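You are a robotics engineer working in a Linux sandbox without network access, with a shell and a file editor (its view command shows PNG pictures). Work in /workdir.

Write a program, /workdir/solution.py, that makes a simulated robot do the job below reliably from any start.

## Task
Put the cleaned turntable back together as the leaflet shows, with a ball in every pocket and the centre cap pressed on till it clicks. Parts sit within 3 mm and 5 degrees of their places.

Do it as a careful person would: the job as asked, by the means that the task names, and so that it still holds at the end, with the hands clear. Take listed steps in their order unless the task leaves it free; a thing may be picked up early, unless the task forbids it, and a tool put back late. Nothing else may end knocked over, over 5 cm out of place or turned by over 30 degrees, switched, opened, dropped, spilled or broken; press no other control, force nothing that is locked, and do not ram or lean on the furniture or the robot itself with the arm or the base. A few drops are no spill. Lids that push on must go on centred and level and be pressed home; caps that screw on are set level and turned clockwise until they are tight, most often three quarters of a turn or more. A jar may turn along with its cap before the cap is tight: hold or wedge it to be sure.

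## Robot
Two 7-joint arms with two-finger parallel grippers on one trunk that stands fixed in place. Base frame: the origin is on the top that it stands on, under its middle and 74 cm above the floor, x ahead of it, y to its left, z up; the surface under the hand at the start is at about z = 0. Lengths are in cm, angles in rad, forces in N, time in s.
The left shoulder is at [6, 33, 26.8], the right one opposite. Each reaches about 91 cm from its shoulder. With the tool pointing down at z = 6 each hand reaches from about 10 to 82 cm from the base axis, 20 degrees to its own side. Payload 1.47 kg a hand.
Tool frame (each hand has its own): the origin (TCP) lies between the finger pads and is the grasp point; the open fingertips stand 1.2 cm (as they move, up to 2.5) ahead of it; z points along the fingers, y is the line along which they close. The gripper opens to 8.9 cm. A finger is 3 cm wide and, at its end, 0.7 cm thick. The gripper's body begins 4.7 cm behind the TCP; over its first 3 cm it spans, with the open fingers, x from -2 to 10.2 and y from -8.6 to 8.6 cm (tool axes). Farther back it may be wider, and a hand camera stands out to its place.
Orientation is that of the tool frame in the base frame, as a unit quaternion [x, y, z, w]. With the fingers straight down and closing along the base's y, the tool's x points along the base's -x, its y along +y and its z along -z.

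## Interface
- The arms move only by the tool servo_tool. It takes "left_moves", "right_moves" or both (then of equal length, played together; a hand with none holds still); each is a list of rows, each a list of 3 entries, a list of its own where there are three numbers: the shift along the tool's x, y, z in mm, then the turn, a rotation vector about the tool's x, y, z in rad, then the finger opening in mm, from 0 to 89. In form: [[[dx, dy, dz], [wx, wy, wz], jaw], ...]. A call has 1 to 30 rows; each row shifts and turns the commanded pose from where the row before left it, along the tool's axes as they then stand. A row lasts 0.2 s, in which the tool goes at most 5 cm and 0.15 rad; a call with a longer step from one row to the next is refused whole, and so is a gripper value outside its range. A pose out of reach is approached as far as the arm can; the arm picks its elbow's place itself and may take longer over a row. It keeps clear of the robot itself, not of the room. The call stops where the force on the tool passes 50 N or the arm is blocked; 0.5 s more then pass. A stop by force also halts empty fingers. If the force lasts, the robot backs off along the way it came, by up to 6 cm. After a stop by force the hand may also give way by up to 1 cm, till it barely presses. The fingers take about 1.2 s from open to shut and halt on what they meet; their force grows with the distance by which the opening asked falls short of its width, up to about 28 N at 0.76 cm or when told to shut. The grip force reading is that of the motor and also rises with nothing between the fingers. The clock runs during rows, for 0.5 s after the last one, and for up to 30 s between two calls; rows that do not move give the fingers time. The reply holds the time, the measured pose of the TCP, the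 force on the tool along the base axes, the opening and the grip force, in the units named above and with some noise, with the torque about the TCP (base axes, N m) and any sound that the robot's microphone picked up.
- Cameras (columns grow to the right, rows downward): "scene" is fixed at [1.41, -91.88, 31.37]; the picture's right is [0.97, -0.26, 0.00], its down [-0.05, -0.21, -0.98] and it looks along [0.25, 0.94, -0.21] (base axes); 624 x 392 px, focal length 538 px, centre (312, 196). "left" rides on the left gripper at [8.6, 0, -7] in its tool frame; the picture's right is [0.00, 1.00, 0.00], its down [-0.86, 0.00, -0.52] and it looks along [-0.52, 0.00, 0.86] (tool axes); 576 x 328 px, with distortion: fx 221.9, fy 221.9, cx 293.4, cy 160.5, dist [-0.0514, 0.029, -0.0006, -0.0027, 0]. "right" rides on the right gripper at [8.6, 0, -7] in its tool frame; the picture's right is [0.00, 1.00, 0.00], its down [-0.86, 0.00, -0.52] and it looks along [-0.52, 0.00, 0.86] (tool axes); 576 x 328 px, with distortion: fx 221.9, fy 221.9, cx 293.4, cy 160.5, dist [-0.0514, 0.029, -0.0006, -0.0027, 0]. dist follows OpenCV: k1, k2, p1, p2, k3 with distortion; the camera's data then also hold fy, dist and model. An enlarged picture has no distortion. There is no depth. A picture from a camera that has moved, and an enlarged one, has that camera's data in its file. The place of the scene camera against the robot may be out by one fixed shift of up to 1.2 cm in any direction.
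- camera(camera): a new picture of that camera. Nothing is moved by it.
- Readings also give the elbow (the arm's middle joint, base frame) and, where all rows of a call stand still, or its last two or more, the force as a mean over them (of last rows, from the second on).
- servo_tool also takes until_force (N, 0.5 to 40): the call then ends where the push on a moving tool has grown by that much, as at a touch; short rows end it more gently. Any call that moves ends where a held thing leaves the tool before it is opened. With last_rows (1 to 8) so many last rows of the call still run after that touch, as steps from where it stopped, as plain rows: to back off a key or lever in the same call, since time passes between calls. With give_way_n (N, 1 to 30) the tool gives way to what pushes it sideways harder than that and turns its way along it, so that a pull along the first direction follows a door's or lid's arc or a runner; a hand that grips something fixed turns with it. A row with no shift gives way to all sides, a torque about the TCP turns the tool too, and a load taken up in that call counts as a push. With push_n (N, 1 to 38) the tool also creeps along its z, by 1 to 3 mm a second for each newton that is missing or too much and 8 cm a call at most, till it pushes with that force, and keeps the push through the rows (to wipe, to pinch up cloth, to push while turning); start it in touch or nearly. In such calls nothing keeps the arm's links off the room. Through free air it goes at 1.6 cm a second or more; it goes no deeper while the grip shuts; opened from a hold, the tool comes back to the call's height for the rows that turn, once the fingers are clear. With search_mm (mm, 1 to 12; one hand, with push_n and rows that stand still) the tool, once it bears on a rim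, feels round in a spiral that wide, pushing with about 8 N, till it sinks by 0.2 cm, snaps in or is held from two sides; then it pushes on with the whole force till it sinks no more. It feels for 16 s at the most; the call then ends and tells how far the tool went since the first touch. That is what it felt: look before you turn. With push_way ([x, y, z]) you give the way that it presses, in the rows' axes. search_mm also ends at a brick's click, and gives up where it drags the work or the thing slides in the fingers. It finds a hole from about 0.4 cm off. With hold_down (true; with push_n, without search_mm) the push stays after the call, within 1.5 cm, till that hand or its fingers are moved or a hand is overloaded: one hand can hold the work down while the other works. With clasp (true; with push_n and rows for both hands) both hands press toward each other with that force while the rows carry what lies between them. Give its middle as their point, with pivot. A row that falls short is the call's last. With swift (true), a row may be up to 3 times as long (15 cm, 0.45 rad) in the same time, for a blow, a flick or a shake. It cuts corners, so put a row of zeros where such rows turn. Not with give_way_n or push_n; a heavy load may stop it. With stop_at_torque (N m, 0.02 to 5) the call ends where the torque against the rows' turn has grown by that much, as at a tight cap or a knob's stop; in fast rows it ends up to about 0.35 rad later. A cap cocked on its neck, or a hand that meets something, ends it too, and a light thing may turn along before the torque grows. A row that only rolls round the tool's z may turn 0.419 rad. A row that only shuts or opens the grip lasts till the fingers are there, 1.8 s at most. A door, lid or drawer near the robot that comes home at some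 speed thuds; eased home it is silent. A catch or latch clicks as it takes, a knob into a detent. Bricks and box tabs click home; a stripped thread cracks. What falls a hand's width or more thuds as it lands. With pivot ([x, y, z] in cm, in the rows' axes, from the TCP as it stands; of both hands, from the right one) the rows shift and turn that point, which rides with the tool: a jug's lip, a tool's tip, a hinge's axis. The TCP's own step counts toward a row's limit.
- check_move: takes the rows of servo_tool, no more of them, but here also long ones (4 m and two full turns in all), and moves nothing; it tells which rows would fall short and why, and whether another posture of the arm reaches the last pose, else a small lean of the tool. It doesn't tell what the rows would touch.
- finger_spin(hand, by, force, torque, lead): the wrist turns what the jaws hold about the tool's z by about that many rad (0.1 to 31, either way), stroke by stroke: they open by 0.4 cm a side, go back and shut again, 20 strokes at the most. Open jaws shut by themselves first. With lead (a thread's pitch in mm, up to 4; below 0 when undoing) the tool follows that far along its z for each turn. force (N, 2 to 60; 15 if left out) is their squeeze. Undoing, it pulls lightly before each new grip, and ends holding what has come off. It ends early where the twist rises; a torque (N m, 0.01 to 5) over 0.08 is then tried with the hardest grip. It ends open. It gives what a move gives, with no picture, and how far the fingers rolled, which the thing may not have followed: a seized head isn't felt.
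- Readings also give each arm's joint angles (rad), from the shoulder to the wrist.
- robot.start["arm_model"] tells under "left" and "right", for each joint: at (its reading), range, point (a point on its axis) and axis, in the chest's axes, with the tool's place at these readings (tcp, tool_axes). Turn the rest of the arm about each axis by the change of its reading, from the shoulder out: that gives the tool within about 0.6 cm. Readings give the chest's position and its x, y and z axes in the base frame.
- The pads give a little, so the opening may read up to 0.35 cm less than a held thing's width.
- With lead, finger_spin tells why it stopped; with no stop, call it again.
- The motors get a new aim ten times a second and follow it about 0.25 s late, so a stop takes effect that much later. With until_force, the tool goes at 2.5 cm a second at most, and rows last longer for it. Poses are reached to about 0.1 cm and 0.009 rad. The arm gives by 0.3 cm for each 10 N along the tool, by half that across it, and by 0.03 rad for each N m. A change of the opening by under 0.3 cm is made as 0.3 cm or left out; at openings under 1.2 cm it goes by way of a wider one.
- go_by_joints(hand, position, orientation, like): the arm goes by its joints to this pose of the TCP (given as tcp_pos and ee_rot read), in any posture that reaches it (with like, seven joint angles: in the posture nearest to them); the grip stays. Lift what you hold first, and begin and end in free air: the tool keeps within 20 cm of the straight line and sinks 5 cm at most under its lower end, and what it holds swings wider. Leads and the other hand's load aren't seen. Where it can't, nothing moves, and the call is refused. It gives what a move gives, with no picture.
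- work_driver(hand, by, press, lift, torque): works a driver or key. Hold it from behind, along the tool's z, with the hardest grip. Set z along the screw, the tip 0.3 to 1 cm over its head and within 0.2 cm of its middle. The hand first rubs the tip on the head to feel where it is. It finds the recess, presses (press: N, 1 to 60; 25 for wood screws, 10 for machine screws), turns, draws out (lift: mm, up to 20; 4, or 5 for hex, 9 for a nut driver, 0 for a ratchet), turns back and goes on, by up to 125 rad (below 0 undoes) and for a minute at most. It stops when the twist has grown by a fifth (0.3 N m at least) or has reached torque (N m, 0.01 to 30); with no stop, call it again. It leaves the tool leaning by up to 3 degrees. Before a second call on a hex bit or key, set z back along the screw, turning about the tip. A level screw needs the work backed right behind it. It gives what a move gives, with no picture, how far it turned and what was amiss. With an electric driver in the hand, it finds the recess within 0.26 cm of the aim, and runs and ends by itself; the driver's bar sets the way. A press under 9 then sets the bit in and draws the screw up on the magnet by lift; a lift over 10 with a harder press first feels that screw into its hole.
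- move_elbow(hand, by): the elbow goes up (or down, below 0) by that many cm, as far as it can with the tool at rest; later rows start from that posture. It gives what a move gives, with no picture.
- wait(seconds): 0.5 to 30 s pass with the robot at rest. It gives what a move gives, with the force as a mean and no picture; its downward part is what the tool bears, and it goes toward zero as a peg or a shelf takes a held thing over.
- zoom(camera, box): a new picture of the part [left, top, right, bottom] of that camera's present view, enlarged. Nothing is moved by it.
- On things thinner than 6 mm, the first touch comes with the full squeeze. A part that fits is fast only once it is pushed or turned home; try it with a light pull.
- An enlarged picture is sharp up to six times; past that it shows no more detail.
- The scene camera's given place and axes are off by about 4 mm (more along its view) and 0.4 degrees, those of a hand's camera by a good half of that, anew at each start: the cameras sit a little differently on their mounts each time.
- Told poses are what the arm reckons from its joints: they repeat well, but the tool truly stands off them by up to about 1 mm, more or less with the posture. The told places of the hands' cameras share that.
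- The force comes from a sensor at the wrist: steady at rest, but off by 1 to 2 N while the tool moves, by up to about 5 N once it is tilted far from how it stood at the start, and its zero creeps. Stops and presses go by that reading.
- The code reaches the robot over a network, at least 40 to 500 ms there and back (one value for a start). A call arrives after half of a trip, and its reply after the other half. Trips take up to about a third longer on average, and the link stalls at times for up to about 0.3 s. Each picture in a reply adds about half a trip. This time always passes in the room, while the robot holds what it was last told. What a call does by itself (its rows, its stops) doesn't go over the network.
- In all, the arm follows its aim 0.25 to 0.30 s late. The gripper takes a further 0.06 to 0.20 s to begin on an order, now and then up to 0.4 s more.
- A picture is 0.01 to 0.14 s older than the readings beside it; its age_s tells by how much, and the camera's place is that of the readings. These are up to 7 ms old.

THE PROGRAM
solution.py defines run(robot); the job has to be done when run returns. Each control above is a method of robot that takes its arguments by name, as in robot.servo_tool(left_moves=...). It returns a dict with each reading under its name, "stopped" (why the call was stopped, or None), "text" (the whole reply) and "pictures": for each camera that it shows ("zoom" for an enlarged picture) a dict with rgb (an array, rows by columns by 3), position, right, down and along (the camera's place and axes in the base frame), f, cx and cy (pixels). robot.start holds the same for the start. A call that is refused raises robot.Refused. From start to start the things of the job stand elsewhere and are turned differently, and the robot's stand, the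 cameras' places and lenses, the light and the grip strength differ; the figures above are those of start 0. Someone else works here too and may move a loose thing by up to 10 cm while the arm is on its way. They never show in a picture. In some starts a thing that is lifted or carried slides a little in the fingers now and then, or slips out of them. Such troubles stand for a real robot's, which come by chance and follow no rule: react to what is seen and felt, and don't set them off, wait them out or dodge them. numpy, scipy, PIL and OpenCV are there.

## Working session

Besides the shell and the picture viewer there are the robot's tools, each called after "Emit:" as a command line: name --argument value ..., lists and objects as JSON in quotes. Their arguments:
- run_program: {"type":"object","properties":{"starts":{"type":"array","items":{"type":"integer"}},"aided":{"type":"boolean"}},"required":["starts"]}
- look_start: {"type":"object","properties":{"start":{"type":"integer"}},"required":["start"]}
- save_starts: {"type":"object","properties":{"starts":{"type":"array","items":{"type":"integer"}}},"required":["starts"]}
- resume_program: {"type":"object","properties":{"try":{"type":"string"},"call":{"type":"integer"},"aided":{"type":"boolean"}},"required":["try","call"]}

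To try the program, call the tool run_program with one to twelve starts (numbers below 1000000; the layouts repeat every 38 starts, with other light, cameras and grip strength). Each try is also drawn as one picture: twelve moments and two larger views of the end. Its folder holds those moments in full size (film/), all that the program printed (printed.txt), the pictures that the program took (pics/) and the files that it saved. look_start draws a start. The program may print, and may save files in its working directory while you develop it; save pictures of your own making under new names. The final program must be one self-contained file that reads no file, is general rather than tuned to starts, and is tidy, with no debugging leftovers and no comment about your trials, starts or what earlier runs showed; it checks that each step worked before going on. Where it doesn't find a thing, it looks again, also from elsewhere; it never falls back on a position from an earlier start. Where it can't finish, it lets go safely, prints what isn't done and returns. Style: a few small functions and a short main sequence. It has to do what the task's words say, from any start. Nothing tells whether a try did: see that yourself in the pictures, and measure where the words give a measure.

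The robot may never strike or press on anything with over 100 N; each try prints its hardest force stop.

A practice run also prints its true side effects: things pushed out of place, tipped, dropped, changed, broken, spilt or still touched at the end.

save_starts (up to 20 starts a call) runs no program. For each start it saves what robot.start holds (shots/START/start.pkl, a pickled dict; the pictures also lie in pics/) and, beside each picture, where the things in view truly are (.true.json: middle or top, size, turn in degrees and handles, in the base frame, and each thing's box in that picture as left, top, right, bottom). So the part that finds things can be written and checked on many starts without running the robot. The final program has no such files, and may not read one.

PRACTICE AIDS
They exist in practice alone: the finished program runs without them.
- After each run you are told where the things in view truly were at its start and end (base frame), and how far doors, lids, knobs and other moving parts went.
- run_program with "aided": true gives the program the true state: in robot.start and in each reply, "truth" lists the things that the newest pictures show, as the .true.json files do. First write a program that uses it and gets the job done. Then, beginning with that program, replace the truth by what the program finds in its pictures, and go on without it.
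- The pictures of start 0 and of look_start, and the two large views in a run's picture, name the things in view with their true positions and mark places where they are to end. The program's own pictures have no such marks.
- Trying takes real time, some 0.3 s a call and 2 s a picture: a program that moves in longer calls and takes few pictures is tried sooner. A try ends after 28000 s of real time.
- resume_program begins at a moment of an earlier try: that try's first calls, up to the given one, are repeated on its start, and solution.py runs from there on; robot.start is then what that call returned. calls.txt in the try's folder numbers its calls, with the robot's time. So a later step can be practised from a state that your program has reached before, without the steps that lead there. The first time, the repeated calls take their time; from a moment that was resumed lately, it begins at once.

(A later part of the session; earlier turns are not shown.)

```bash
cd /workdir; cat dev/s3.py
```

```text
# ---------------------------------------------------------------------------------- getting ready

def get_ready(bench):
    """Brings both arms into a roomy posture, finds the parts and calibrates the hand cameras."""
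    for arm in bench.arms:
        arm.shift(UP * (36 - arm.pos[2]))
    for arm in sorted(bench.arms, key=lambda arm: -arm.pos[1] * np.sign(arm.base[1])):
        arm.settle_posture(*arm.pose(np.sign(arm.base[1]) * 0.7, 32, 34, 0.0))
    while bench.axis is None:
        if bench.surveys == 3:
            raise Trouble("the foot is not to be seen")
        bench.survey()
    for arm in bench.arms[::-1]:
        calibrate(bench, arm)
    bench.note()


def calibrate(bench, arm):
    """Finds how the camera sits on the hand from views of the bare foot."""
    bench.make_way(arm)
    views, spots = [], []
    for height, twist, aside in ((25, -1.3, 0), (16, -1.3, 4), (16, 0, 0), (16, 1.3, -4), (25, 1.3, 0)):
        rot = facing(arm.bearing(bench.axis) + twist)
        bench.travel(arm, bench.axis + UP * height + rot[:, 1] * aside, rot)
        view = arm.look(bench.axis + UP * FOOT.height, 7.5)
        spot = recognise(view, FOOT.rims, bench.axis, 1.5)
        if spot is not None:
            views.append(view)
            spots.append(spot)
    if len(views) < 4:
        raise Trouble("the foot is not clearly seen from close by")
    arm.fix = mount_error(views, spots)


# ---------------------------------------------------------------------------------- taking and leaving

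def check_hold(arm):
    if arm.part and not arm.holds():
        raise Trouble(f"the {arm.part.name} has slipped")


def go(arm, poses, **how):
    there = arm.follow(poses, **how)
    check_hold(arm)
    if not there:
        raise Trouble(f"the {arm.side} arm was stopped on its way")


def approach(bench, ways, alone=True, **how):
    """Of the ways (cost, arm, poses), starts the cheapest that is in reach; returns its arm and poses."""
    options = sorted(((cost + extra, slack, arm, poses) for cost, arm, poses in ways
                      for slack, extra in ((0.8, 0), (0, 3))), key=lambda option: option[0])
    for _, slack, arm, poses in (option for option in options if option[0] < options[0][0] + 15):
        if alone and arm.part is None:
            bench.make_way(arm)
            if arm.awry():
                bench.park(arm)
        path = bench.route(arm, (arm.pos, arm.rot), poses[0], arm.outline())
        if arm.can_follow(path + poses[1:], slack):
            bench.blocked.append(poses[-1])
            go(arm, path, **how)
            bench.blocked.pop()
            return arm, poses
    bench.blocked += [(arm.pos, arm.rot) for arm in bench.arms if arm.part]
    raise Trouble("there is no way for a hand to get where it is needed")


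def effort(arm, pos, rot):
    """A cost for going to a pose: strain there, twist on the way, and a change of arms."""
    twist = arm.polar(pos, rot)[3] - arm.polar(arm.pos, arm.rot)[3]
    return arm.strain(pos, rot) + abs(twist) / 4 + arm.parked


def grip_point(part, spot, rot):
    """Where the TCP goes to take a part. A tilted hand takes it near the pads' lower corner."""
    lean = rot[2, 0]
    tip = spot + UP * (part.tip + abs(lean) / 4) + rot[:, 0] * np.clip(lean * 4.5, -0.9, 0.9)
    return tip - rot[:, 2] * tip_reach(part.grip)


def grip_ways(bench, part, spot, grips):
    """Ways down to the grips (arm, aim, orientation), the cheaper the better they keep clear of all else."""
    crowding, rise, hand = bench.crowding(but=spot), bench.gauge(0, but=spot), hand_points(part.grip + 1.4)
    for arm, aim, rot in grips:
        pos = grip_point(part, aim, rot)
        points = pos + hand @ rot.T
        if rise(points) < 4:
            cost = crowding(points) + arm.strain(pos, rot) + 6 * abs(rot[2, 0]) + 0.3 * arm.parked
            yield cost + bench.failures(pos, rot), arm, [(pos + UP * 6, rot), (pos, rot)]


def hover_over(bench, part, spot):
    """Brings the best placed hand over a loose part; returns its arm."""
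    choices = itertools.product(bench.arms, TWISTS, (0, 0.2, -0.2, 0.4, -0.4, -0.6, -0.8))
    grips = [(arm, spot, facing(arm.bearing(spot) + twist, tilt)) for arm, twist, tilt in choices]
    ways = list(grip_ways(bench, part, spot, grips))
    if not ways:
        bench.misses.append((part, spot))
    return approach(bench, ways, jaw=part.grip + 1.4)[0]


def sighted(bench, part, spot, sight):
    """Passes on what a close look at a loose part has found, and notes it if that was nothing."""
    if sight is None:
        bench.misses.append((part, spot))
        raise Trouble(f"the {part.name} is not where it was seen")
    return sight


def take(bench, arm, part, spot, goal):
    """Goes down to the goal, grips the part and lifts it a little. A disc may lean, and so lie higher."""
    arm.follow([(goal + UP * 5, arm.rot)])
    high = arm.feel(goal - arm.pos, 5)
    leans = part in (CAGE, RACE) and bool(arm.reply["stopped"])
    if high > (2.5 if leans else 0.3):
        bench.blocked.append((goal, arm.rot))
        raise Trouble(f"the fingers do not get down round the {part.name}")
    arm.set_jaw(0)
    arm.note_load(part, spot + UP * high * leans)
    arm.offset[1] = 0
    if not arm.holds():
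        release(arm)
        raise Trouble(f"the fingers did not close on the {part.name}")
    go(arm, [(arm.pos + UP * 1.5, arm.rot)], step=0.8)
    if leans:
        raise Trouble(f"the {part.name} has to be laid flat first")


def pick(bench, part, spot):
    """Takes a part off the table from above; returns the arm that holds it."""
    arm = hover_over(bench, part, spot)
    seen = sighted(bench, part, spot, arm.locate(part, spot, 1.5))
    take(bench, arm, part, seen, grip_point(part, seen, arm.rot))
    bench.forget(spot)
    return arm


def stand_up(bench, spot):
    """Takes the fallen bush near one end with a tilted hand, and sets it down turned by a right angle."""
    view = hover_over(bench, FALLEN, spot).look(spot + UP, 5)
    seen, heading = sighted(bench, FALLEN, spot, fallen_lie(view, spot))
    ways = []
    for tilts, along, extra in (((-0.85, 0.55), 0.9, 0), ((0, 0.2, -0.2, 0.4, -0.4), 0, 8)):
        grips = [(arm, seen + spokes(1, yaw)[0] * along * np.sign(tilt), facing(yaw, tilt))
                 for arm, yaw, tilt in itertools.product(bench.arms, (heading, heading + np.pi), tilts)]
        ways += [(cost + extra, arm, poses) for cost, arm, poses in grip_ways(bench, FALLEN, spot, grips)]
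    arm, (_, (goal, rot)) = approach(bench, ways, jaw=FALLEN.grip + 1.4)
    take(bench, arm, FALLEN, seen, goal)
    bench.forget(spot)
    if abs(rot[2, 0]) < 0.45:
        raise Trouble("the fallen bush has to be laid where there is more room first")
    arm.part = BUSH
    set_down(bench, arm, pitch=-np.sign(rot[2, 0]) * np.pi / 2)
    bench.park(arm)


def spun(arm, spot):
    """The orientations at a spot that differ from the present one only by a turn about the upright."""
    yaw = arm.bearing(arm.pos) + arm.polar(arm.pos, arm.rot)[3]
    return [turned(UP * (arm.bearing(spot) + twist - yaw)) @ arm.rot for twist in TWISTS]


def release(arm):
    """Opens the fingers and draws them back clear of the part."""
    wider, back = (2, 7) if arm.part is PLATTER else (0.8, 1.5)
    arm.set_jaw(max(arm.width, arm.part.grip) + wider)
    arm.part = None
    arm.shift(-arm.rot[:, 2] * back, step=1)


def set_down(bench, arm, pitch=0.0):
    """Stands the held part on a free patch of table, with the hand turned by pitch about its closing line."""
    part, grid = arm.part, bench.grid[::8, ::8]
    room = ndimage.distance_transform_edt(bench.heights() < 0)[::8, ::8] * bench.STEP - part.radius
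    handy = (room > 3) & (apart(grid, bench.axis) > 20) & (abs(grid[..., 0] - 33) < 16) & (abs(grid[..., 1]) < 50)
    crowding, outline, ways = bench.crowding(), arm.outline(), []
    for spot, spare in zip(grid[handy], room[handy]):
        for rot in spun(arm, spot)[::5] @ turned([0, pitch, 0]):
            pos, _ = arm.carrying_to(spot, rot)
            cost = crowding(pos + outline @ rot.T) + effort(arm, pos, rot) + apart(pos, arm.pos) / 20 + 10 / spare
            ways.append((cost, arm, [(pos + UP * 2, rot), (pos, rot)]))
    approach(bench, ways, step=2.5)
    arm.feel(-UP * 3, 4, step=0.1)
    bench.loose.insert(0, (part, arm.load_spot() * [1, 1, 0]))
    release(arm)


# ---------------------------------------------------------------------------------- on the foot

def viewpoint(bench, rot, height):
    """The pose from which the camera looks down on the turntable."""
    return bench.axis + UP * height - rot[:, 0] * [4, 4, 0], rot


def level_ways(bench, arms, poses_for):
    """Ways for a level hand over the turntable; poses_for gives their poses from the orientation."""
    ways = []
    for arm, twist in itertools.product(arms, TWISTS):
        poses = poses_for(facing(arm.bearing(bench.axis) + twist))
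        ways.append((effort(arm, *poses[-1]), arm, poses))
    return ways


def inspect(bench):
    """Brings an empty hand's camera over the turntable; returns its arm."""
    return approach(bench, level_ways(bench, bench.arms, lambda rot: [viewpoint(bench, rot, 18)]), jaw=7)[0]


def find_axis(bench, arm):
    """Measures anew where the turntable stands, by the part of it that shows best."""
    part = {BUSH: FOOT, BALL: CAGE, RACE: SPINDLE}.get(bench.mounted[-1], bench.mounted[-1])
    spot = arm.locate(part, bench.axis + UP * part.seat, 1.2)
    if spot is None:
        raise Trouble("the turntable is not where it was seen")
    bench.axis = spot * [1, 1, 0]


def slide_on(bench, arm):
    """Lets the held part down the axis, feeling round for the way in if it is stopped too soon."""
    part = arm.part
    enough, goal = WAY_DOWN[part]
    go(arm, [arm.carrying_to(bench.axis + UP * height, arm.rot) for height in (arm.load_spot()[2], 12)], step=1)
    arm.feel(UP * (goal - 0.1 - arm.load_spot()[2]), 5, step=0.15)
    check_hold(arm)
    if arm.load_spot()[2] > enough:
        arm.push(9, search_mm=5)
        check_hold(arm)
        if arm.load_spot()[2] > enough and "sank" not in (arm.reply["stopped"] or ""):
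            arm.shift(UP * 2, step=1)
            raise Trouble(f"the {part.name} does not go on")


def put_on(bench, part, spot):
    """Fetches a part and slides it onto the spindle."""
    arm = pick(bench, part, spot)
    if part is CAP and abs(arm.rot[2, 0]) > 0.6:  # held so steeply, a finger would meet the platter first
        raise Trouble("the cap has to be laid where a level hand can take it first")
    ways = []
    for rot in spun(arm, bench.axis):
        poses = [arm.carrying_to(place, rot) for place in (viewpoint(bench, rot, 12.8)[0], bench.axis + UP * part.seat)]
        ways.append((effort(arm, *poses[-1]), arm, poses))
    approach(bench, ways, step=2.5)
    find_axis(bench, arm)
    slide_on(bench, arm)
    release(arm)


def press_home(bench, part):
    """Presses on a part with the fingertips, as hard as is needed, till it is felt to be home."""
    home, jaw = part.seat + part.face, 0 if part is CAP else 3.9

    def poses_for(rot):
        return [(bench.axis + UP * (height + tip_reach(jaw)), rot) for height in (13, home)]

    arm, _ = approach(bench, level_ways(bench, bench.arms, poses_for), jaw=jaw)
    arm.set_jaw(jaw)
    arm.feel(UP * (home - 0.1 - arm.tip_height()), 4, step=0.3)
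    force, rock = 8, 0.0
    for _ in range(14):
        before = arm.tip_height()
        arm.push(force, rock, **({"pivot": [0, 0, 2.4]} if rock else {"give_way_n": 2}))
        error = arm.tip_height() - home
        if error < -0.25 or error < 0.18 and (part is not CAP or bench.heard("snap")):
            break
        if before - arm.tip_height() < 0.3:
            force, rock = min(38, force + 6), 0.05 * (force == 38 and not rock)
    if part is CAP:
        arm.push(20, give_way_n=2)
    arm.shift(UP * 2, jaw=jaw + 0.8, step=1)
    if abs(error) > 0.25:
        raise Trouble(f"the {part.name} is not felt at its seat")


def count_balls(bench):
    """Looks which of the cage's pockets are still empty."""
    arm = inspect(bench)
    find_axis(bench, arm)
    middle = bench.axis + UP * CAGE.seat
    view = arm.look(middle, 6)
    way = spokes(160)
    yellow = view.sample(view.image @ YELLOW, (middle + way * POCKET_CIRCLE + UP * 0.3)[None])[0]
    wave = (way[:, 0] + 1j * way[:, 1]) ** POCKETS
    phase = np.angle(np.nansum((np.nanmean(yellow) - yellow) * wave)) / POCKETS
    bench.pockets = [spot for spot in middle + spokes(POCKETS, phase) * POCKET_CIRCLE if not has_ball(view, spot)]
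    bench.mounted = [FOOT, BUSH, CAGE] + [BALL] * (POCKETS - len(bench.pockets))


def put_ball(bench, _, spot):
    """Fetches a ball and lets it down into an empty pocket, with the fingers clear of its neighbours."""
    arm = pick(bench, BALL, spot)
    ways = []
    for pocket, flip, tilt in itertools.product(bench.pockets, (0, np.pi), (0, 0.2, -0.2)):
        rot = facing(np.arctan2(*(pocket - bench.axis)[1::-1]) + flip, tilt)
        poses = [arm.carrying_to(pocket + UP * height, rot) for height in (2.5, 0.3 + abs(tilt))]
        ways.append((effort(arm, *poses[1]) + 8 * abs(tilt) + apart(pocket, spot) / 8, arm, poses))
    _, (_, (pos, _)) = approach(bench, ways, step=2.5)
    left = arm.feel(pos - arm.pos, 4, step=0.2)
    check_hold(arm)
    if left > 0.4:
        raise Trouble("the ball does not go into its pocket")
    release(arm)


# ---------------------------------------------------------------------------------- the platter

def rim_grip(spot, heading, side, tipped, dip, width, depth):
    """The pose with the lower finger that far under the rim of the platter, tipped on its hub."""
    ahead = spokes(1, heading)[0]
    rot = facing(heading - side * np.pi / 2, 0, side * (np.pi / 2 - dip))
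    rim = spot + ahead * (3.5 - 13.5 * np.cos(tipped) + 2 * np.sin(tipped))
    rim = rim + UP * (13.5 * np.sin(tipped) + 2 * np.cos(tipped) - 0.1)
    normal = ahead * np.sin(dip) + UP * np.cos(dip)
    return rim + rot[:, 2] * (depth - tip_reach(width)) + normal * width / 2, rot


def rim_poses(spot, heading, side):
    """Over the rim, before it, under it, with the rim raised, and with the platter lifted level."""
    under, rot = rim_grip(spot, heading, side, 0, 0.385, 8.9, 2.1)
    before = under - spokes(1, heading)[0] * 3
    raised = rim_grip(spot, heading, side, 0.26, 0.26, 1.6, 3.5)
    level = rim_grip(spot + UP * 6.5, heading, side, 0, 0, 1.0, 3.5)
    return [(before + UP * 5, rot), (before, rot), (under, rot), raised, level]


def carry_poses(bench, arm, spot, heading, side, swing):
    """The platter's way to over the spindle: low at first, clear of the arm's base, swinging round evenly."""
    shares = np.linspace(0, 1, 9)[1:]
    spots = spot + np.outer(shares, bench.axis - spot)
    spots += (spots - arm.base) * np.maximum(0, 21.5 / apart(spots, arm.base) - 1)[:, None]
    spots[:, 2] = np.interp(apart(spots, bench.axis), [19, 27], [12.5, 6.5])
    return [rim_grip(place, heading + swing * share, side, 0, 0, 1.0, 3.5) for share, place in zip(shares, spots)]


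def seating_poses(pos, rot):
    """From over the spindle: with the platter let down, and with the fingers drawn back from it."""
    return [(pos - UP * 4.6 - rot[:, 2] * back, rot) for back in (0, 7)]


def posture_cost(bench, arm, poses):
    """A cost for a way on which the forearm nears things or the robot's post, or a joint nears its stop or races."""
    postures, forearm = arm.rehearse(bench.route(arm, (arm.pos, arm.rot), poses[0], arm.outline()) + poses[1:])
    low, high = arm.model["range"].T
    spare = np.minimum(postures - low, high - postures).min()
    near = max(bench.gauge(7.5)(forearm), 10 - forearm[:, 2].min(), 6 - apart(forearm, 0).min() / 3)
    return 5 * max(0, near) + 40 * max(0, 0.3 - spare) + 20 * max(0, abs(np.diff(postures, axis=0)).max() - 0.22)


def rim_ways(bench, arm, spot, seen):
    """Ways to come at the platter's rim, each with the way on from there to its seat."""
    crowding, hand, ways = bench.crowding(but=spot), hand_points(8.9), []
    for side, heading in itertools.product((1, -1), np.arange(24) * np.pi / 12):
        poses = rim_poses(seen, heading, side)
        cost = sum(crowding(pos + hand @ rot.T) for pos, rot in poses[1:3])
        cost += arm.strain(*poses[2]) + bench.failures(*poses[2])
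        pos, rot = poses[-1]
        laden = np.vstack([hand_points(1.0), (seen + UP * 6.5 + part_points(PLATTER) - pos) @ rot])
        for swing in np.linspace(-2, 2, 9):
            carry = carry_poses(bench, arm, seen, heading, side, swing)
            worst = max(crowding(pos + laden @ rot.T) + arm.strain(pos, rot) for pos, rot in carry[1::2])
            extra = worst + abs(swing) / 3 + bench.failures(*carry[-1])
            ways.append((cost + extra, poses + carry + seating_poses(*carry[-1])))
    for cost, poses in sorted(ways, key=lambda way: way[0])[:90]:
        yield cost + posture_cost(bench, arm, poses), arm, poses


def pick_platter(bench, arm, spot):
    """Slides a finger under the platter's rim and pinches it; returns the poses that lead to the spindle."""
    ways = []
    for twist in TWISTS:
        rot = facing(arm.bearing(spot) + twist)
        pose = spot + UP * 22 + rot[:, 0] * 2, rot
        ways.append((effort(arm, *pose), arm, [pose]))
    approach(bench, ways, alone=False, jaw=8.9)
    seen = sighted(bench, PLATTER, spot, arm.locate(PLATTER, spot, 1.5))
    _, poses = approach(bench, rim_ways(bench, arm, spot, seen), alone=False)
    over, before, under, raised, level, *carry = arm.way_back = poses[:-2]
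    for start, (pos, _) in ((over, before), (before, under)):
        if arm.feel(pos - arm.pos, 6) > 0.4:
            arm.follow([start], step=1)
            bench.blocked.append(under)
            raise Trouble("the finger met something on its way under the platter")
    arm.follow([raised], jaw=1.6, step=0.3, turn=0.01)
    arm.set_jaw(0)
    arm.part, arm.offset = PLATTER, (seen + UP * 8 - level[0]) @ level[1]
    check_hold(arm)
    bench.forget(spot)
    go(arm, [level], step=0.6, turn=0.04)
    return carry


def put_back_platter(_, arm):
    """Takes the platter back by the way it came."""
    over, before, under, raised, *carry = arm.way_back
    nearest = np.argmin([np.linalg.norm(pos - arm.pos) for pos, _ in carry])
    if arm.follow(carry[nearest::-1], step=2, turn=0.08):
        arm.follow([raised], step=0.4, turn=0.03)
        arm.part = None
        arm.set_jaw(1.6)
        arm.follow([under], jaw=8.9, step=0.3, turn=0.01)
        arm.follow([before, over], step=1)


def put_platter(bench, _, spot):
    """The hand on the platter's side brings it by its rim, while the other one watches from above."""
    arm, watcher = bench.arms[::1 if spot[1] > bench.axis[1] else -1]
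    approach(bench, level_ways(bench, [watcher], lambda rot: [(bench.axis + UP * 29 - rot[:, 0], rot)]), jaw=8.9)
    find_axis(bench, watcher)
    carry = pick_platter(bench, arm, spot)
    bench.blocked.append(carry[-1])
    for pose in carry:
        go(arm, [pose], step=0.5, turn=0.03, until_force=6)
    if not arm.can_follow(seating_poses(arm.pos, arm.rot), 0.8):
        raise Trouble("the arm is too cramped to let the platter down")
    bench.blocked.pop()
    seen = watcher.locate(PLATTER, arm.load_spot(), 2)
    if seen is None:
        raise Trouble("the platter is not seen over the spindle")
    arm.note_load(PLATTER, seen)
    slide_on(bench, arm)
    release(arm)


# ---------------------------------------------------------------------------------- the job

def check_seat(bench, part):
    """Makes sure that the part is home, and notes it as mounted."""
    if part is BALL:
        before = bench.lacks(BALL)
        count_balls(bench)
        if 0 < before <= bench.lacks(BALL):
            raise Trouble("no more pockets are filled than before")
        return
    if part in (BUSH, CAP):
        mark = SPINDLE if part is BUSH else CAP
        if inspect(bench).locate(mark, bench.axis + UP * mark.seat, 0.8) is None:
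            raise Trouble(f"the {part.name} is not seen on the spindle")
    if part is not BUSH:
        press_home(bench, part)
    if part is CAP and not bench.heard("snap"):
        raise Trouble("the cap did not click")
    bench.mounted.append(part)


def mount(bench, part):
    """Mounts one such part. One that is not on the table may have got onto the turntable already."""
    cap = bench.find(CAP)
    if part is PLATTER and cap is not None and apart(cap, bench.axis) < PLATTER.radius + 5:
        set_down(bench, pick(bench, CAP, cap))
    if part is BUSH and bench.find(FALLEN) is not None:
        stand_up(bench, bench.find(FALLEN))
    if part is BALL and not bench.pockets:
        count_balls(bench)
    spot = bench.find(part)
    if spot is not None and bench.lacks(part):
        {BALL: put_ball, PLATTER: put_platter}.get(part, put_on)(bench, part, spot)
    check_seat(bench, part)


def let_go(bench):
    """Puts down what the hands hold and parks them."""
    for arm in sorted(bench.arms, key=Arm.laden):
        if arm.laden():
            with contextlib.suppress(Trouble):
                (put_back_platter if arm.part is PLATTER else set_down)(bench, arm)
        if arm.laden():
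            arm.feel(-UP * arm.load_spot()[2], 4)
        if arm.part:
            release(arm)
        bench.park(arm)


def persist(bench, step, *args):
    """Tries a step till it works; after a trouble it frees the hands and looks over the table anew."""
    for tries_left in range(7, -1, -1):
        try:
            return step(bench, *args)
        except Trouble as trouble:
            if not tries_left:
                raise
            print(f"Once more, as {trouble}.")
        let_go(bench)
        bench.survey()


def run(robot):
    warnings.simplefilter("ignore", RuntimeWarning)
    bench = Bench(robot)
    try:
        get_ready(bench)
        for part in ORDER:
            while bench.lacks(part):
                persist(bench, mount, part)
        print("The turntable is together, and its cap has clicked.")
    except (Trouble, robot.Refused) as trouble:
        print(f"Stopped, as {trouble}. Not mounted:", ", ".join(part.name for part in ORDER if bench.lacks(part)))
    let_go(bench)
```

```bash
cd /workdir; cat dev/s2.py
```

```text
# ---------------------------------------------------------------------------------- arms

def rows_between(start, poses, jaws, step, turn=0.14):
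    """Servo rows from the pose `start` through the poses, while the opening goes through jaws."""
    rows, (pos, rot) = [], start
    for (next_pos, next_rot), jaw, next_jaw in zip(poses, jaws, jaws[1:]):
        shift, spin = next_pos - pos, turn_of(rot.T @ next_rot)
        count = int(max(np.linalg.norm(shift) / step, np.linalg.norm(spin) / turn)) + 1
        for opening in np.linspace(jaw, next_jaw, count + 1)[1:]:
            rows.append([(rot.T @ shift * 10 / count).tolist(), (spin / count).tolist(), float(opening * 10)])
            rot = rot @ turned(spin / count)
        pos = next_pos
    return rows


class Arm:
    """One arm: pos and rot are its commanded pose, tcp and axes the measured one."""

    def __init__(self, robot, side):
        self.robot, self.side = robot, side
        self.model = {key: np.array(value) for key, value in robot.start["arm_model"][side].items()}
        self.base = self.model["point"][0] * [1, 1, 0]
        self.fix = np.zeros(6)
        self.jaw, self.parked, self.heard = 8.9, False, ""
        self.part, self.offset = None, None  # what it holds, and that part's middle in the tool frame
        self.way_back = None  # the poses by which it took the platter
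        self.read(robot.start, trust=1)
        self.first = View(robot.start["pictures"][side], self.fix), self.tcp, self.axes

    def read(self, reply, trust=0.3):
        self.reply = reply
        self.heard += reply.get("heard") or ""
        self.tcp = np.array(reply[f"{self.side}_tcp_pos"])
        self.axes = Rotation.from_quat(reply[f"{self.side}_ee_rot"]).as_matrix()
        self.angles = np.array(reply[f"{self.side}_joint angles"])
        self.width = reply[f"{self.side}_width"]
        if trust == 1:
            self.pos, self.rot = self.tcp, self.axes
        self.pos = self.pos + trust * (self.tcp - self.pos)
        self.rot = self.rot @ turned(trust * turn_of(self.rot.T @ self.axes))

    def servo(self, rows, **guard):
        return self.robot.servo_tool(**{f"{self.side}_moves": rows}, **guard)

    def short_of(self, pose, reply):
        return np.linalg.norm(reply[f"{self.side}_tcp_pos"] - pose[0]) > 0.6

    def follow(self, poses, jaw=None, step=4.5, turn=0.14, **guard):
        """Goes through the poses in free air; tells whether it got there."""
        jaws = np.linspace(self.jaw, self.jaw if jaw is None else jaw, len(poses) + 1)
        rows = rows_between((self.pos, self.rot), poses, jaws, step, turn)
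        self.jaw, self.parked = jaws[-1], False
        for first in range(0, len(rows), 30):
            reply = self.servo(rows[first:first + 30], **guard)
            if reply["stopped"]:
                break
        if not reply["stopped"] and self.short_of(poses[-1], reply):
            self.read(self.robot.wait(seconds=1), trust=1)
            reply = self.servo(rows_between((self.pos, self.rot), poses[-1:], [self.jaw] * 2, 0.5)[:4], until_force=4)
        self.pos, self.rot = poses[-1]
        there = not (reply["stopped"] or self.short_of(poses[-1], reply))
        self.read(reply, trust=0.3 if there else 1)
        return there

    def shift(self, by, **how):
        return self.follow([(self.pos + by, self.rot)], **how)

    def feel(self, by, force, step=0.4):
        """Goes straight on till it is pushed back with that force; returns the way that is left."""
        length = np.linalg.norm(by)
        rows = rows_between((self.pos, self.rot), [(self.pos + by, self.rot)], [self.jaw] * 2,
                            max(step, length / 29))
        self.read(self.servo(rows, until_force=force), trust=0)
        gone = (self.tcp - self.pos) @ by / length
        self.pos = self.pos + by * (gone / length if self.reply["stopped"] else 1)
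        return length - gone

    def push(self, force, rock=0.0, **how):
        """Pushes down with that force for some seconds, while the hand rocks round by that angle."""
        lean = np.tile(spokes(8), (3, 1)) * rock * np.hanning(24)[:, None] ** 0.3
        rows = [[[0, 0, 0], turn.tolist(), self.jaw * 10] for turn in np.diff(lean, axis=0)]
        self.read(self.servo(rows, push_n=force, push_way=(-UP @ self.rot).tolist(), **how), trust=1)

    def tip_height(self):
        return self.tcp[2] + self.axes[2, 2] * tip_reach(self.width)

    def set_jaw(self, opening):
        self.jaw = opening
        self.read(self.servo([[[0, 0, 0], [0, 0, 0], opening * 10]]), trust=0)

    def can_follow(self, poses, slack=0.0):
        """Whether the poses are in reach, also if they lay that much nearer to the robot and to either side."""
        for aside in {slack, -slack}:
            shifted = [(pos + [-slack, aside, 0], rot) for pos, rot in poses]
            rows = rows_between((self.pos, self.rot), shifted, [self.jaw] * (len(poses) + 1), np.inf, np.inf)
            try:
                if "short" in self.robot.check_move(**{f"{self.side}_moves": rows})["text"]:
                    return False
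            except self.robot.Refused:
                return False
        return True

    def joints(self, angles):
        """The joints' points and axes, and the tool's pose, at these joint angles."""
        model, pos, rot = self.model, np.array(self.robot.start["chest position"]), np.eye(3)
        points, axes = [], []
        for point, axis, turn in zip(model["point"], model["axis"], angles - model["at"]):
            points.append(pos + rot @ point)
            axes.append(rot @ axis)
            rot = rot @ turned(turn * axis)
            pos = points[-1] - rot @ point
        return np.array(points), np.array(axes), pos + rot @ model["tcp"], rot @ model["tool_axes"].T

    def rehearse(self, poses):
        """The joint angles and the forearm's points along the poses, as the servo takes the least joint motion."""
        pos, rot, postures, forearm = self.pos, self.rot, [self.angles], []
        for shift, spin, _ in rows_between((pos, rot), poses, [0] * (len(poses) + 1), 3):
            pos, rot = pos + rot @ shift / 10, rot @ turned(spin)
            points, axes, tcp, tool = self.joints(postures[-1])
            rates = np.vstack([np.cross(axes, tcp - points).T / 100, axes.T])
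            lag = np.concatenate([(pos - tcp) / 100, turn_of(rot @ tool.T)])
            postures.append(postures[-1] + rates.T @ np.linalg.solve(rates @ rates.T + 1e-4 * np.eye(6), lag))
            forearm.append(np.linspace(points[3], points[5], 6))
        return np.array(postures), np.vstack(forearm)

    def awry(self):
        """Whether the elbow sags to one side or the wrist has folded over."""
        return abs(np.sin(self.angles[1]) * np.sin(self.angles[2])) > 0.55 or abs(self.angles[4]) > 2

    def bearing(self, pos):
        return np.arctan2(pos[1] - self.base[1], pos[0] - self.base[0])

    def polar(self, pos, rot):
        """A pose as bearing and distance from the arm's base, height, twist, tilt and roll."""
        yaw, tilt, roll = Rotation.from_matrix(rot @ FLIP).as_euler("ZYX")
        twist = (yaw - self.bearing(pos) + np.pi) % (2 * np.pi) - np.pi
        return np.array([self.bearing(pos), apart(pos, self.base), pos[2], twist, tilt, roll])

    def pose(self, bearing, distance, height, twist, tilt=0.0, roll=0.0):
        return self.base + spokes(1, bearing)[0] * distance + UP * height, facing(bearing + twist, tilt, roll)

    def strain(self, pos, rot):
        """A cost that grows as the wrist comes near either arm's base, goes far out or twists toward its stop."""
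        own, other = apart(pos - 27 * rot[:, 2], [self.base, self.base * [1, -1, 0]])
        cramp = max(0, 26 - own) / 3 + max(0, 22 - other) + max(0, own - 58) / 4
        return cramp + (self.polar(pos, rot)[3] / 2.6) ** 4

    def settle_posture(self, pos, rot):
        """Goes by the joints to a pose high over the table, with the elbow straight up, if there is such a way."""
        bearing, _, _, twist, _, _ = self.polar(pos, rot)
        sense = np.sign(self.model["axis"][0, 2])
        like = [float(sense * bearing), -0.5, 0, 2.1, 0, 1.5, float(-sense * twist)]
        with contextlib.suppress(self.robot.Refused):
            self.read(self.robot.go_by_joints(hand=self.side, position=pos.tolist(), like=like,
                                              orientation=Rotation.from_matrix(rot).as_quat().tolist()), trust=1)

    def holds(self):
        return self.part is not None and abs(self.width - self.part.grip + 0.1) < 0.4

    def laden(self):
        """Whether the part is still between the fingers, even if it has shifted there."""
        return self.part is not None and self.width > 0.3

    def load_spot(self):
        return self.tcp + self.axes @ self.offset - UP * self.part.height / 2

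    def note_load(self, part, spot):
        self.part, self.offset = part, (spot + UP * part.height / 2 - self.tcp) @ self.axes

    def carrying_to(self, spot, rot):
        """The pose that brings the held part to the spot."""
        return spot + UP * self.part.height / 2 - rot @ self.offset, rot

    def outline(self):
        """Points of the hand and of what it holds, in the tool frame."""
        load = [(self.load_spot() + part_points(self.part) - self.tcp) @ self.axes] if self.part else []
        return np.vstack([hand_points(max(self.width, self.jaw))] + load)

    def look(self, at=None, radius=0.0):
        """A picture, enlarged round a point if one is given, with the fingers left out."""
        if at is None:
            picture = self.robot.camera(camera=self.side)["pictures"][self.side]
        else:
            first, pos, rot = self.first
            pixels = first.pixels(pos + (at + spokes(16) * radius - self.tcp) @ self.axes @ rot.T)
            size = first.image.shape[1::-1]
            low = np.clip(pixels.min(0), 0, np.subtract(size, 40))
            high = np.clip(pixels.max(0), low + 40, size)
            picture = self.robot.zoom(camera=self.side, box=[int(v) for v in (*low, *high)])["pictures"]["zoom"]
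        view = View(picture, self.fix)
        for box in finger_boxes(self.width):
            view.blank(self.tcp + filled(box, np.inf) @ self.axes.T)
        return view

    def locate(self, part, guess, slack):
        """Looks closely for a part that is not in this hand; returns its spot or None."""
        view = self.look(guess + UP * part.rims[0].far, part.radius + slack + 0.5)
        if self.part:
            view.blank(self.load_spot() + part_points(self.part) * [1.05, 1.05, 1])
        return recognise(view, part.rims, guess, slack)


# ---------------------------------------------------------------------------------- the table

class Bench:
    """What stands where, and how the arms get about between it."""
    LOW, HIGH, STEP = np.array([-10.0, -85.0]), np.array([80.0, 85.0]), 0.5

    def __init__(self, robot):
        self.arms = [Arm(robot, side) for side in ("left", "right")]
        self.grid = mesh(self.LOW, self.HIGH, self.STEP)
        self.clutter = np.zeros(self.grid.shape[:2])
        self.wall = np.inf  # how far ahead it stands
        self.axis = None  # the foot's spot
        self.mounted = [FOOT]
        self.loose = []  # (part, spot), the likeliest first
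        self.misses = []  # (part, spot) where a close look did not find it
        self.blocked = []  # gripping poses that led nowhere
        self.pockets = []  # the spots of the empty pockets
        self.views = []  # (arm, view) of the last survey
        self.surveys = 0

    def survey(self):
        """Looks over the whole table, from other places each time, and notes what is where."""
        self.views, self.pockets, shift = [], [], [0, -7, 5, -3][self.surveys % 4]
        self.surveys += 1
        for arm in self.arms:
            self.make_way(arm)
            side = np.sign(arm.base[1])
            for y, yaw in ((45, -1), (45, 1), (12, 1), (12, -1)):
                pos = np.array([36 + shift, side * (y + abs(shift)), 35])
                self.travel(arm, pos, facing(side * yaw * np.pi / 2), jaw=8.9)
                self.views.append((arm, arm.look()))
        self.note()

    def note(self):
        """Works out from the survey's views where the wall, the foot and all else stand."""
        for arm, view in self.views:
            view.correct(arm.fix)
        views = [view for _, view in self.views]
        self.wall = wall_line(views, self.grid[self.grid[:, 0, 0] > 50])
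        grid = mesh(self.LOW, self.HIGH, self.STEP / 2)
        score = likeness(views, FOOT.rims, grid)
        if score.max() > 0.36 and PLATTER not in self.mounted:
            self.axis = grid[np.unravel_index(score.argmax(), score.shape)]
        if self.axis is not None:
            self.note_things(views, grid)

    def note_things(self, views, grid):
        """Notes the broad parts first, then what else is in the way, and the small parts in the room that is left."""
        free = (apart(grid, self.axis) > 7.5) & (apart(grid, [0, 0, 0]) > 6)
        free &= (grid[..., 0] > -4) & (grid[..., 0] < self.wall)
        for arm in self.arms:
            free &= apart(grid, arm.base) > 7
        self.loose = []
        self.note_parts(views, (CAGE, PLATTER, RACE), grid, free)
        open_table = free & (apart(grid, self.axis) > max(part.radius for part in self.mounted))
        leaflet = leaflet_heights(views, self.grid, apart(self.grid, self.axis) < 45)
        rest = ndimage.binary_erosion(open_table[::2, ::2] & (leaflet == 0), iterations=5, border_value=1)
        self.clutter = np.maximum(leaflet, as_blocks(bulk(views, self.grid) * rest))
        free &= np.kron(ndimage.maximum_filter(self.clutter, 3), np.ones((2, 2))) == 0
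        if not self.heard("snap"):
            self.note_cap(views, grid, free)
        if self.lacks(BUSH):
            self.note_bush(views, grid, free)
        self.note_parts(views, (BALL,), grid, free)

    def note_parts(self, views, parts, grid, free):
        """Notes the likeliest free places for those of the parts that are lacking; these are then free no more."""
        for part in filter(self.lacks, parts):
            vote, least = {BALL: (glint_votes, 0.2), FALLEN: (bar_votes, 0.45)}.get(part, (rim_votes, 0.2))
            score = likeness(views, part.rims, grid, vote)
            for missed, spot in self.misses:
                score[(apart(grid, spot) < 1.5) & (missed is part)] *= 0.6
            for _ in range(self.lacks(part)):
                best = np.unravel_index((score * free).argmax(), free.shape)
                if score[best] > least:
                    self.loose.append((part, grid[best]))
                    free &= apart(grid, grid[best]) > max(part.radius + 0.7, 2.4)

    def note_cap(self, views, grid, free):
        """The cap may have been dropped on the mounted platter; in the very middle of that it is loose no more."""
        if PLATTER in self.mounted:
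            top = grid + UP * (PLATTER.seat + PLATTER.face)
            self.note_parts(views, (CAP,), top, apart(grid, self.axis) < PLATTER.radius)
        if self.find(CAP) is None:
            self.note_parts(views, (CAP,), grid, free)
        elif apart(self.find(CAP), self.axis) < 0.5:
            self.forget(self.find(CAP))

    def note_bush(self, views, grid, free):
        """Once dropped, the bush may stand or lie on the table or on any broad part."""
        tops = [(grid + UP * part.face, (apart(grid, spot) > 1.4) & (apart(grid, spot) < part.radius + 0.7))
                for part, spot in [(FOOT, self.axis)] + self.loose if part is not CAP]
        for part, (places, area) in itertools.product((BUSH, FALLEN), [(grid, free)] + tops):
            self.note_parts(views, (part,), places, area)
            if self.find(part) is not None:
                return

    def lacks(self, part):
        """How many such parts are still to be mounted."""
        return (POCKETS if part is BALL else 1) - self.mounted.count(part)

    def find(self, part):
        """Where such a part was seen on the table, or None."""
        return next((spot for kind, spot in self.loose if kind is part), None)

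    def forget(self, spot):
        self.loose = [(part, other) for part, other in self.loose if other is not spot]

    def heights(self, but=None):
        """A map of how high things stand, without the loose part at the spot `but`."""
        heights = np.select([self.grid[..., 0] >= self.wall, self.clutter > 0], [30.0, self.clutter], -9.0)
        discs = [(spot, part.radius, spot[2] + part.height) for part, spot in self.loose if spot is not but]
        discs += [(np.zeros(3), 5.0, 5.0)] + [(arm.base, 8.0, 15.0) for arm in self.arms]  # the robot's post and arms
        if self.axis is not None:
            discs += [(self.axis, part.radius, part.seat + part.height) for part in self.mounted[1:]]
            discs += [(self.axis, 7.5, 2.0), (self.axis, 6.0, FOOT.height), (self.axis, 0.6, SPINDLE.height)]
        for spot, radius, height in discs:
            heights[(apart(self.grid, spot) < radius + 0.2) & (heights < height)] = height
        return heights

    def gauge(self, margin, but=None):
        """A function that tells by how much points must rise to clear all things by the margin."""
        size = 2 * round(margin / self.STEP) + 1
        heights = cv2.dilate(self.heights(but), cv2.getStructuringElement(cv2.MORPH_ELLIPSE, (size, size)))

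        def rise(points):
            cells = np.clip(np.rint((points[:, :2] - self.LOW) / self.STEP), 0, np.subtract(heights.shape, 1))
            return (heights[tuple(cells.astype(int).T)] + margin - points[:, 2]).max()

        return rise

    def crowding(self, but=None):
        """A function that gives a cost for how near points come to things."""
        gauges = [(self.gauge(margin, but), weight) for margin, weight in ((0, 8), (0.5, 4), (1, 2), (2.5, 1))]
        return lambda points: sum(weight * np.log1p(max(0, rise(points))) for rise, weight in gauges)

    def failures(self, pos, rot):
        """A cost for the times that a gripping pose like this one has led nowhere."""
        return 9 * sum(apart(pos, at) < 3 and np.linalg.norm(turn_of(rot.T @ was)) < 0.3 for at, was in self.blocked)

    def route(self, arm, start, end, outline):
        """Poses that lead round the arm's base, over all things and short of the wall; a load stays low."""
        way = np.linspace(arm.polar(*start), arm.polar(*end), 25) * [1, 1, 0, 1, 1, 1]
        places, rots = map(np.array, zip(*[arm.pose(*stage) for stage in way]))
        fronts = places[:, 0] + (rots[:, 0] @ outline.T).max(1)
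        places[:, 0] -= np.maximum(0, fronts - max(self.wall - 6, fronts[0], fronts[-1]))
        rise, bodies = self.gauge(1.5 if arm.part else 2.0), places[:, None] + outline @ rots.transpose(0, 2, 1)
        needs = [max(rise(points), 1.5 - points[:, 2].min()) for points in bodies]
        places[:, 2] = ndimage.maximum_filter(needs, 5) if arm.part else max(start[0][2], end[0][2], *needs)
        return list(zip(places, rots))[::2 if arm.part else 4] + [end]

    def travel(self, arm, pos, rot, **how):
        return arm.follow(self.route(arm, (arm.pos, arm.rot), (pos, rot), arm.outline()), **how)

    def rise(self, arm, height):
        """Takes a hand up to a height, by a sidestep where it cannot go straight up; tells whether it got there."""
        outline, needs = arm.outline() @ arm.rot.T, self.gauge(1.0)
        for aside in np.vstack([0 * UP, spokes(8) * 6, spokes(8) * 14]):
            lift = max(0, *(needs(arm.pos + aside * share + outline) for share in (0.3, 0.6, 1)))
            steps = UP * lift, UP * lift + aside, UP * max(lift, height - arm.pos[2]) + aside
            path = [(arm.pos + by, arm.rot) for by in steps]
            if arm.can_follow(path) and arm.follow(path):
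                return True
        return False

    def park(self, arm):
        """Takes an arm out to its side and straightens its posture."""
        goal = arm.pose(np.sign(arm.base[1]) * 1.5, 42, 34, 0.0)
        if not arm.parked and self.rise(arm, 34):
            path = self.route(arm, (arm.pos, arm.rot), goal, arm.outline())
            if not (arm.can_follow(path) and arm.follow(path)) or abs(arm.angles[[2, 4]]).max() > 0.3:
                arm.settle_posture(*goal)
            arm.parked = True

    def make_way(self, busy):
        """Parks the other arm."""
        self.park(next(arm for arm in self.arms if arm is not busy))

    def heard(self, sound):
        return any(sound in arm.heard for arm in self.arms)
```

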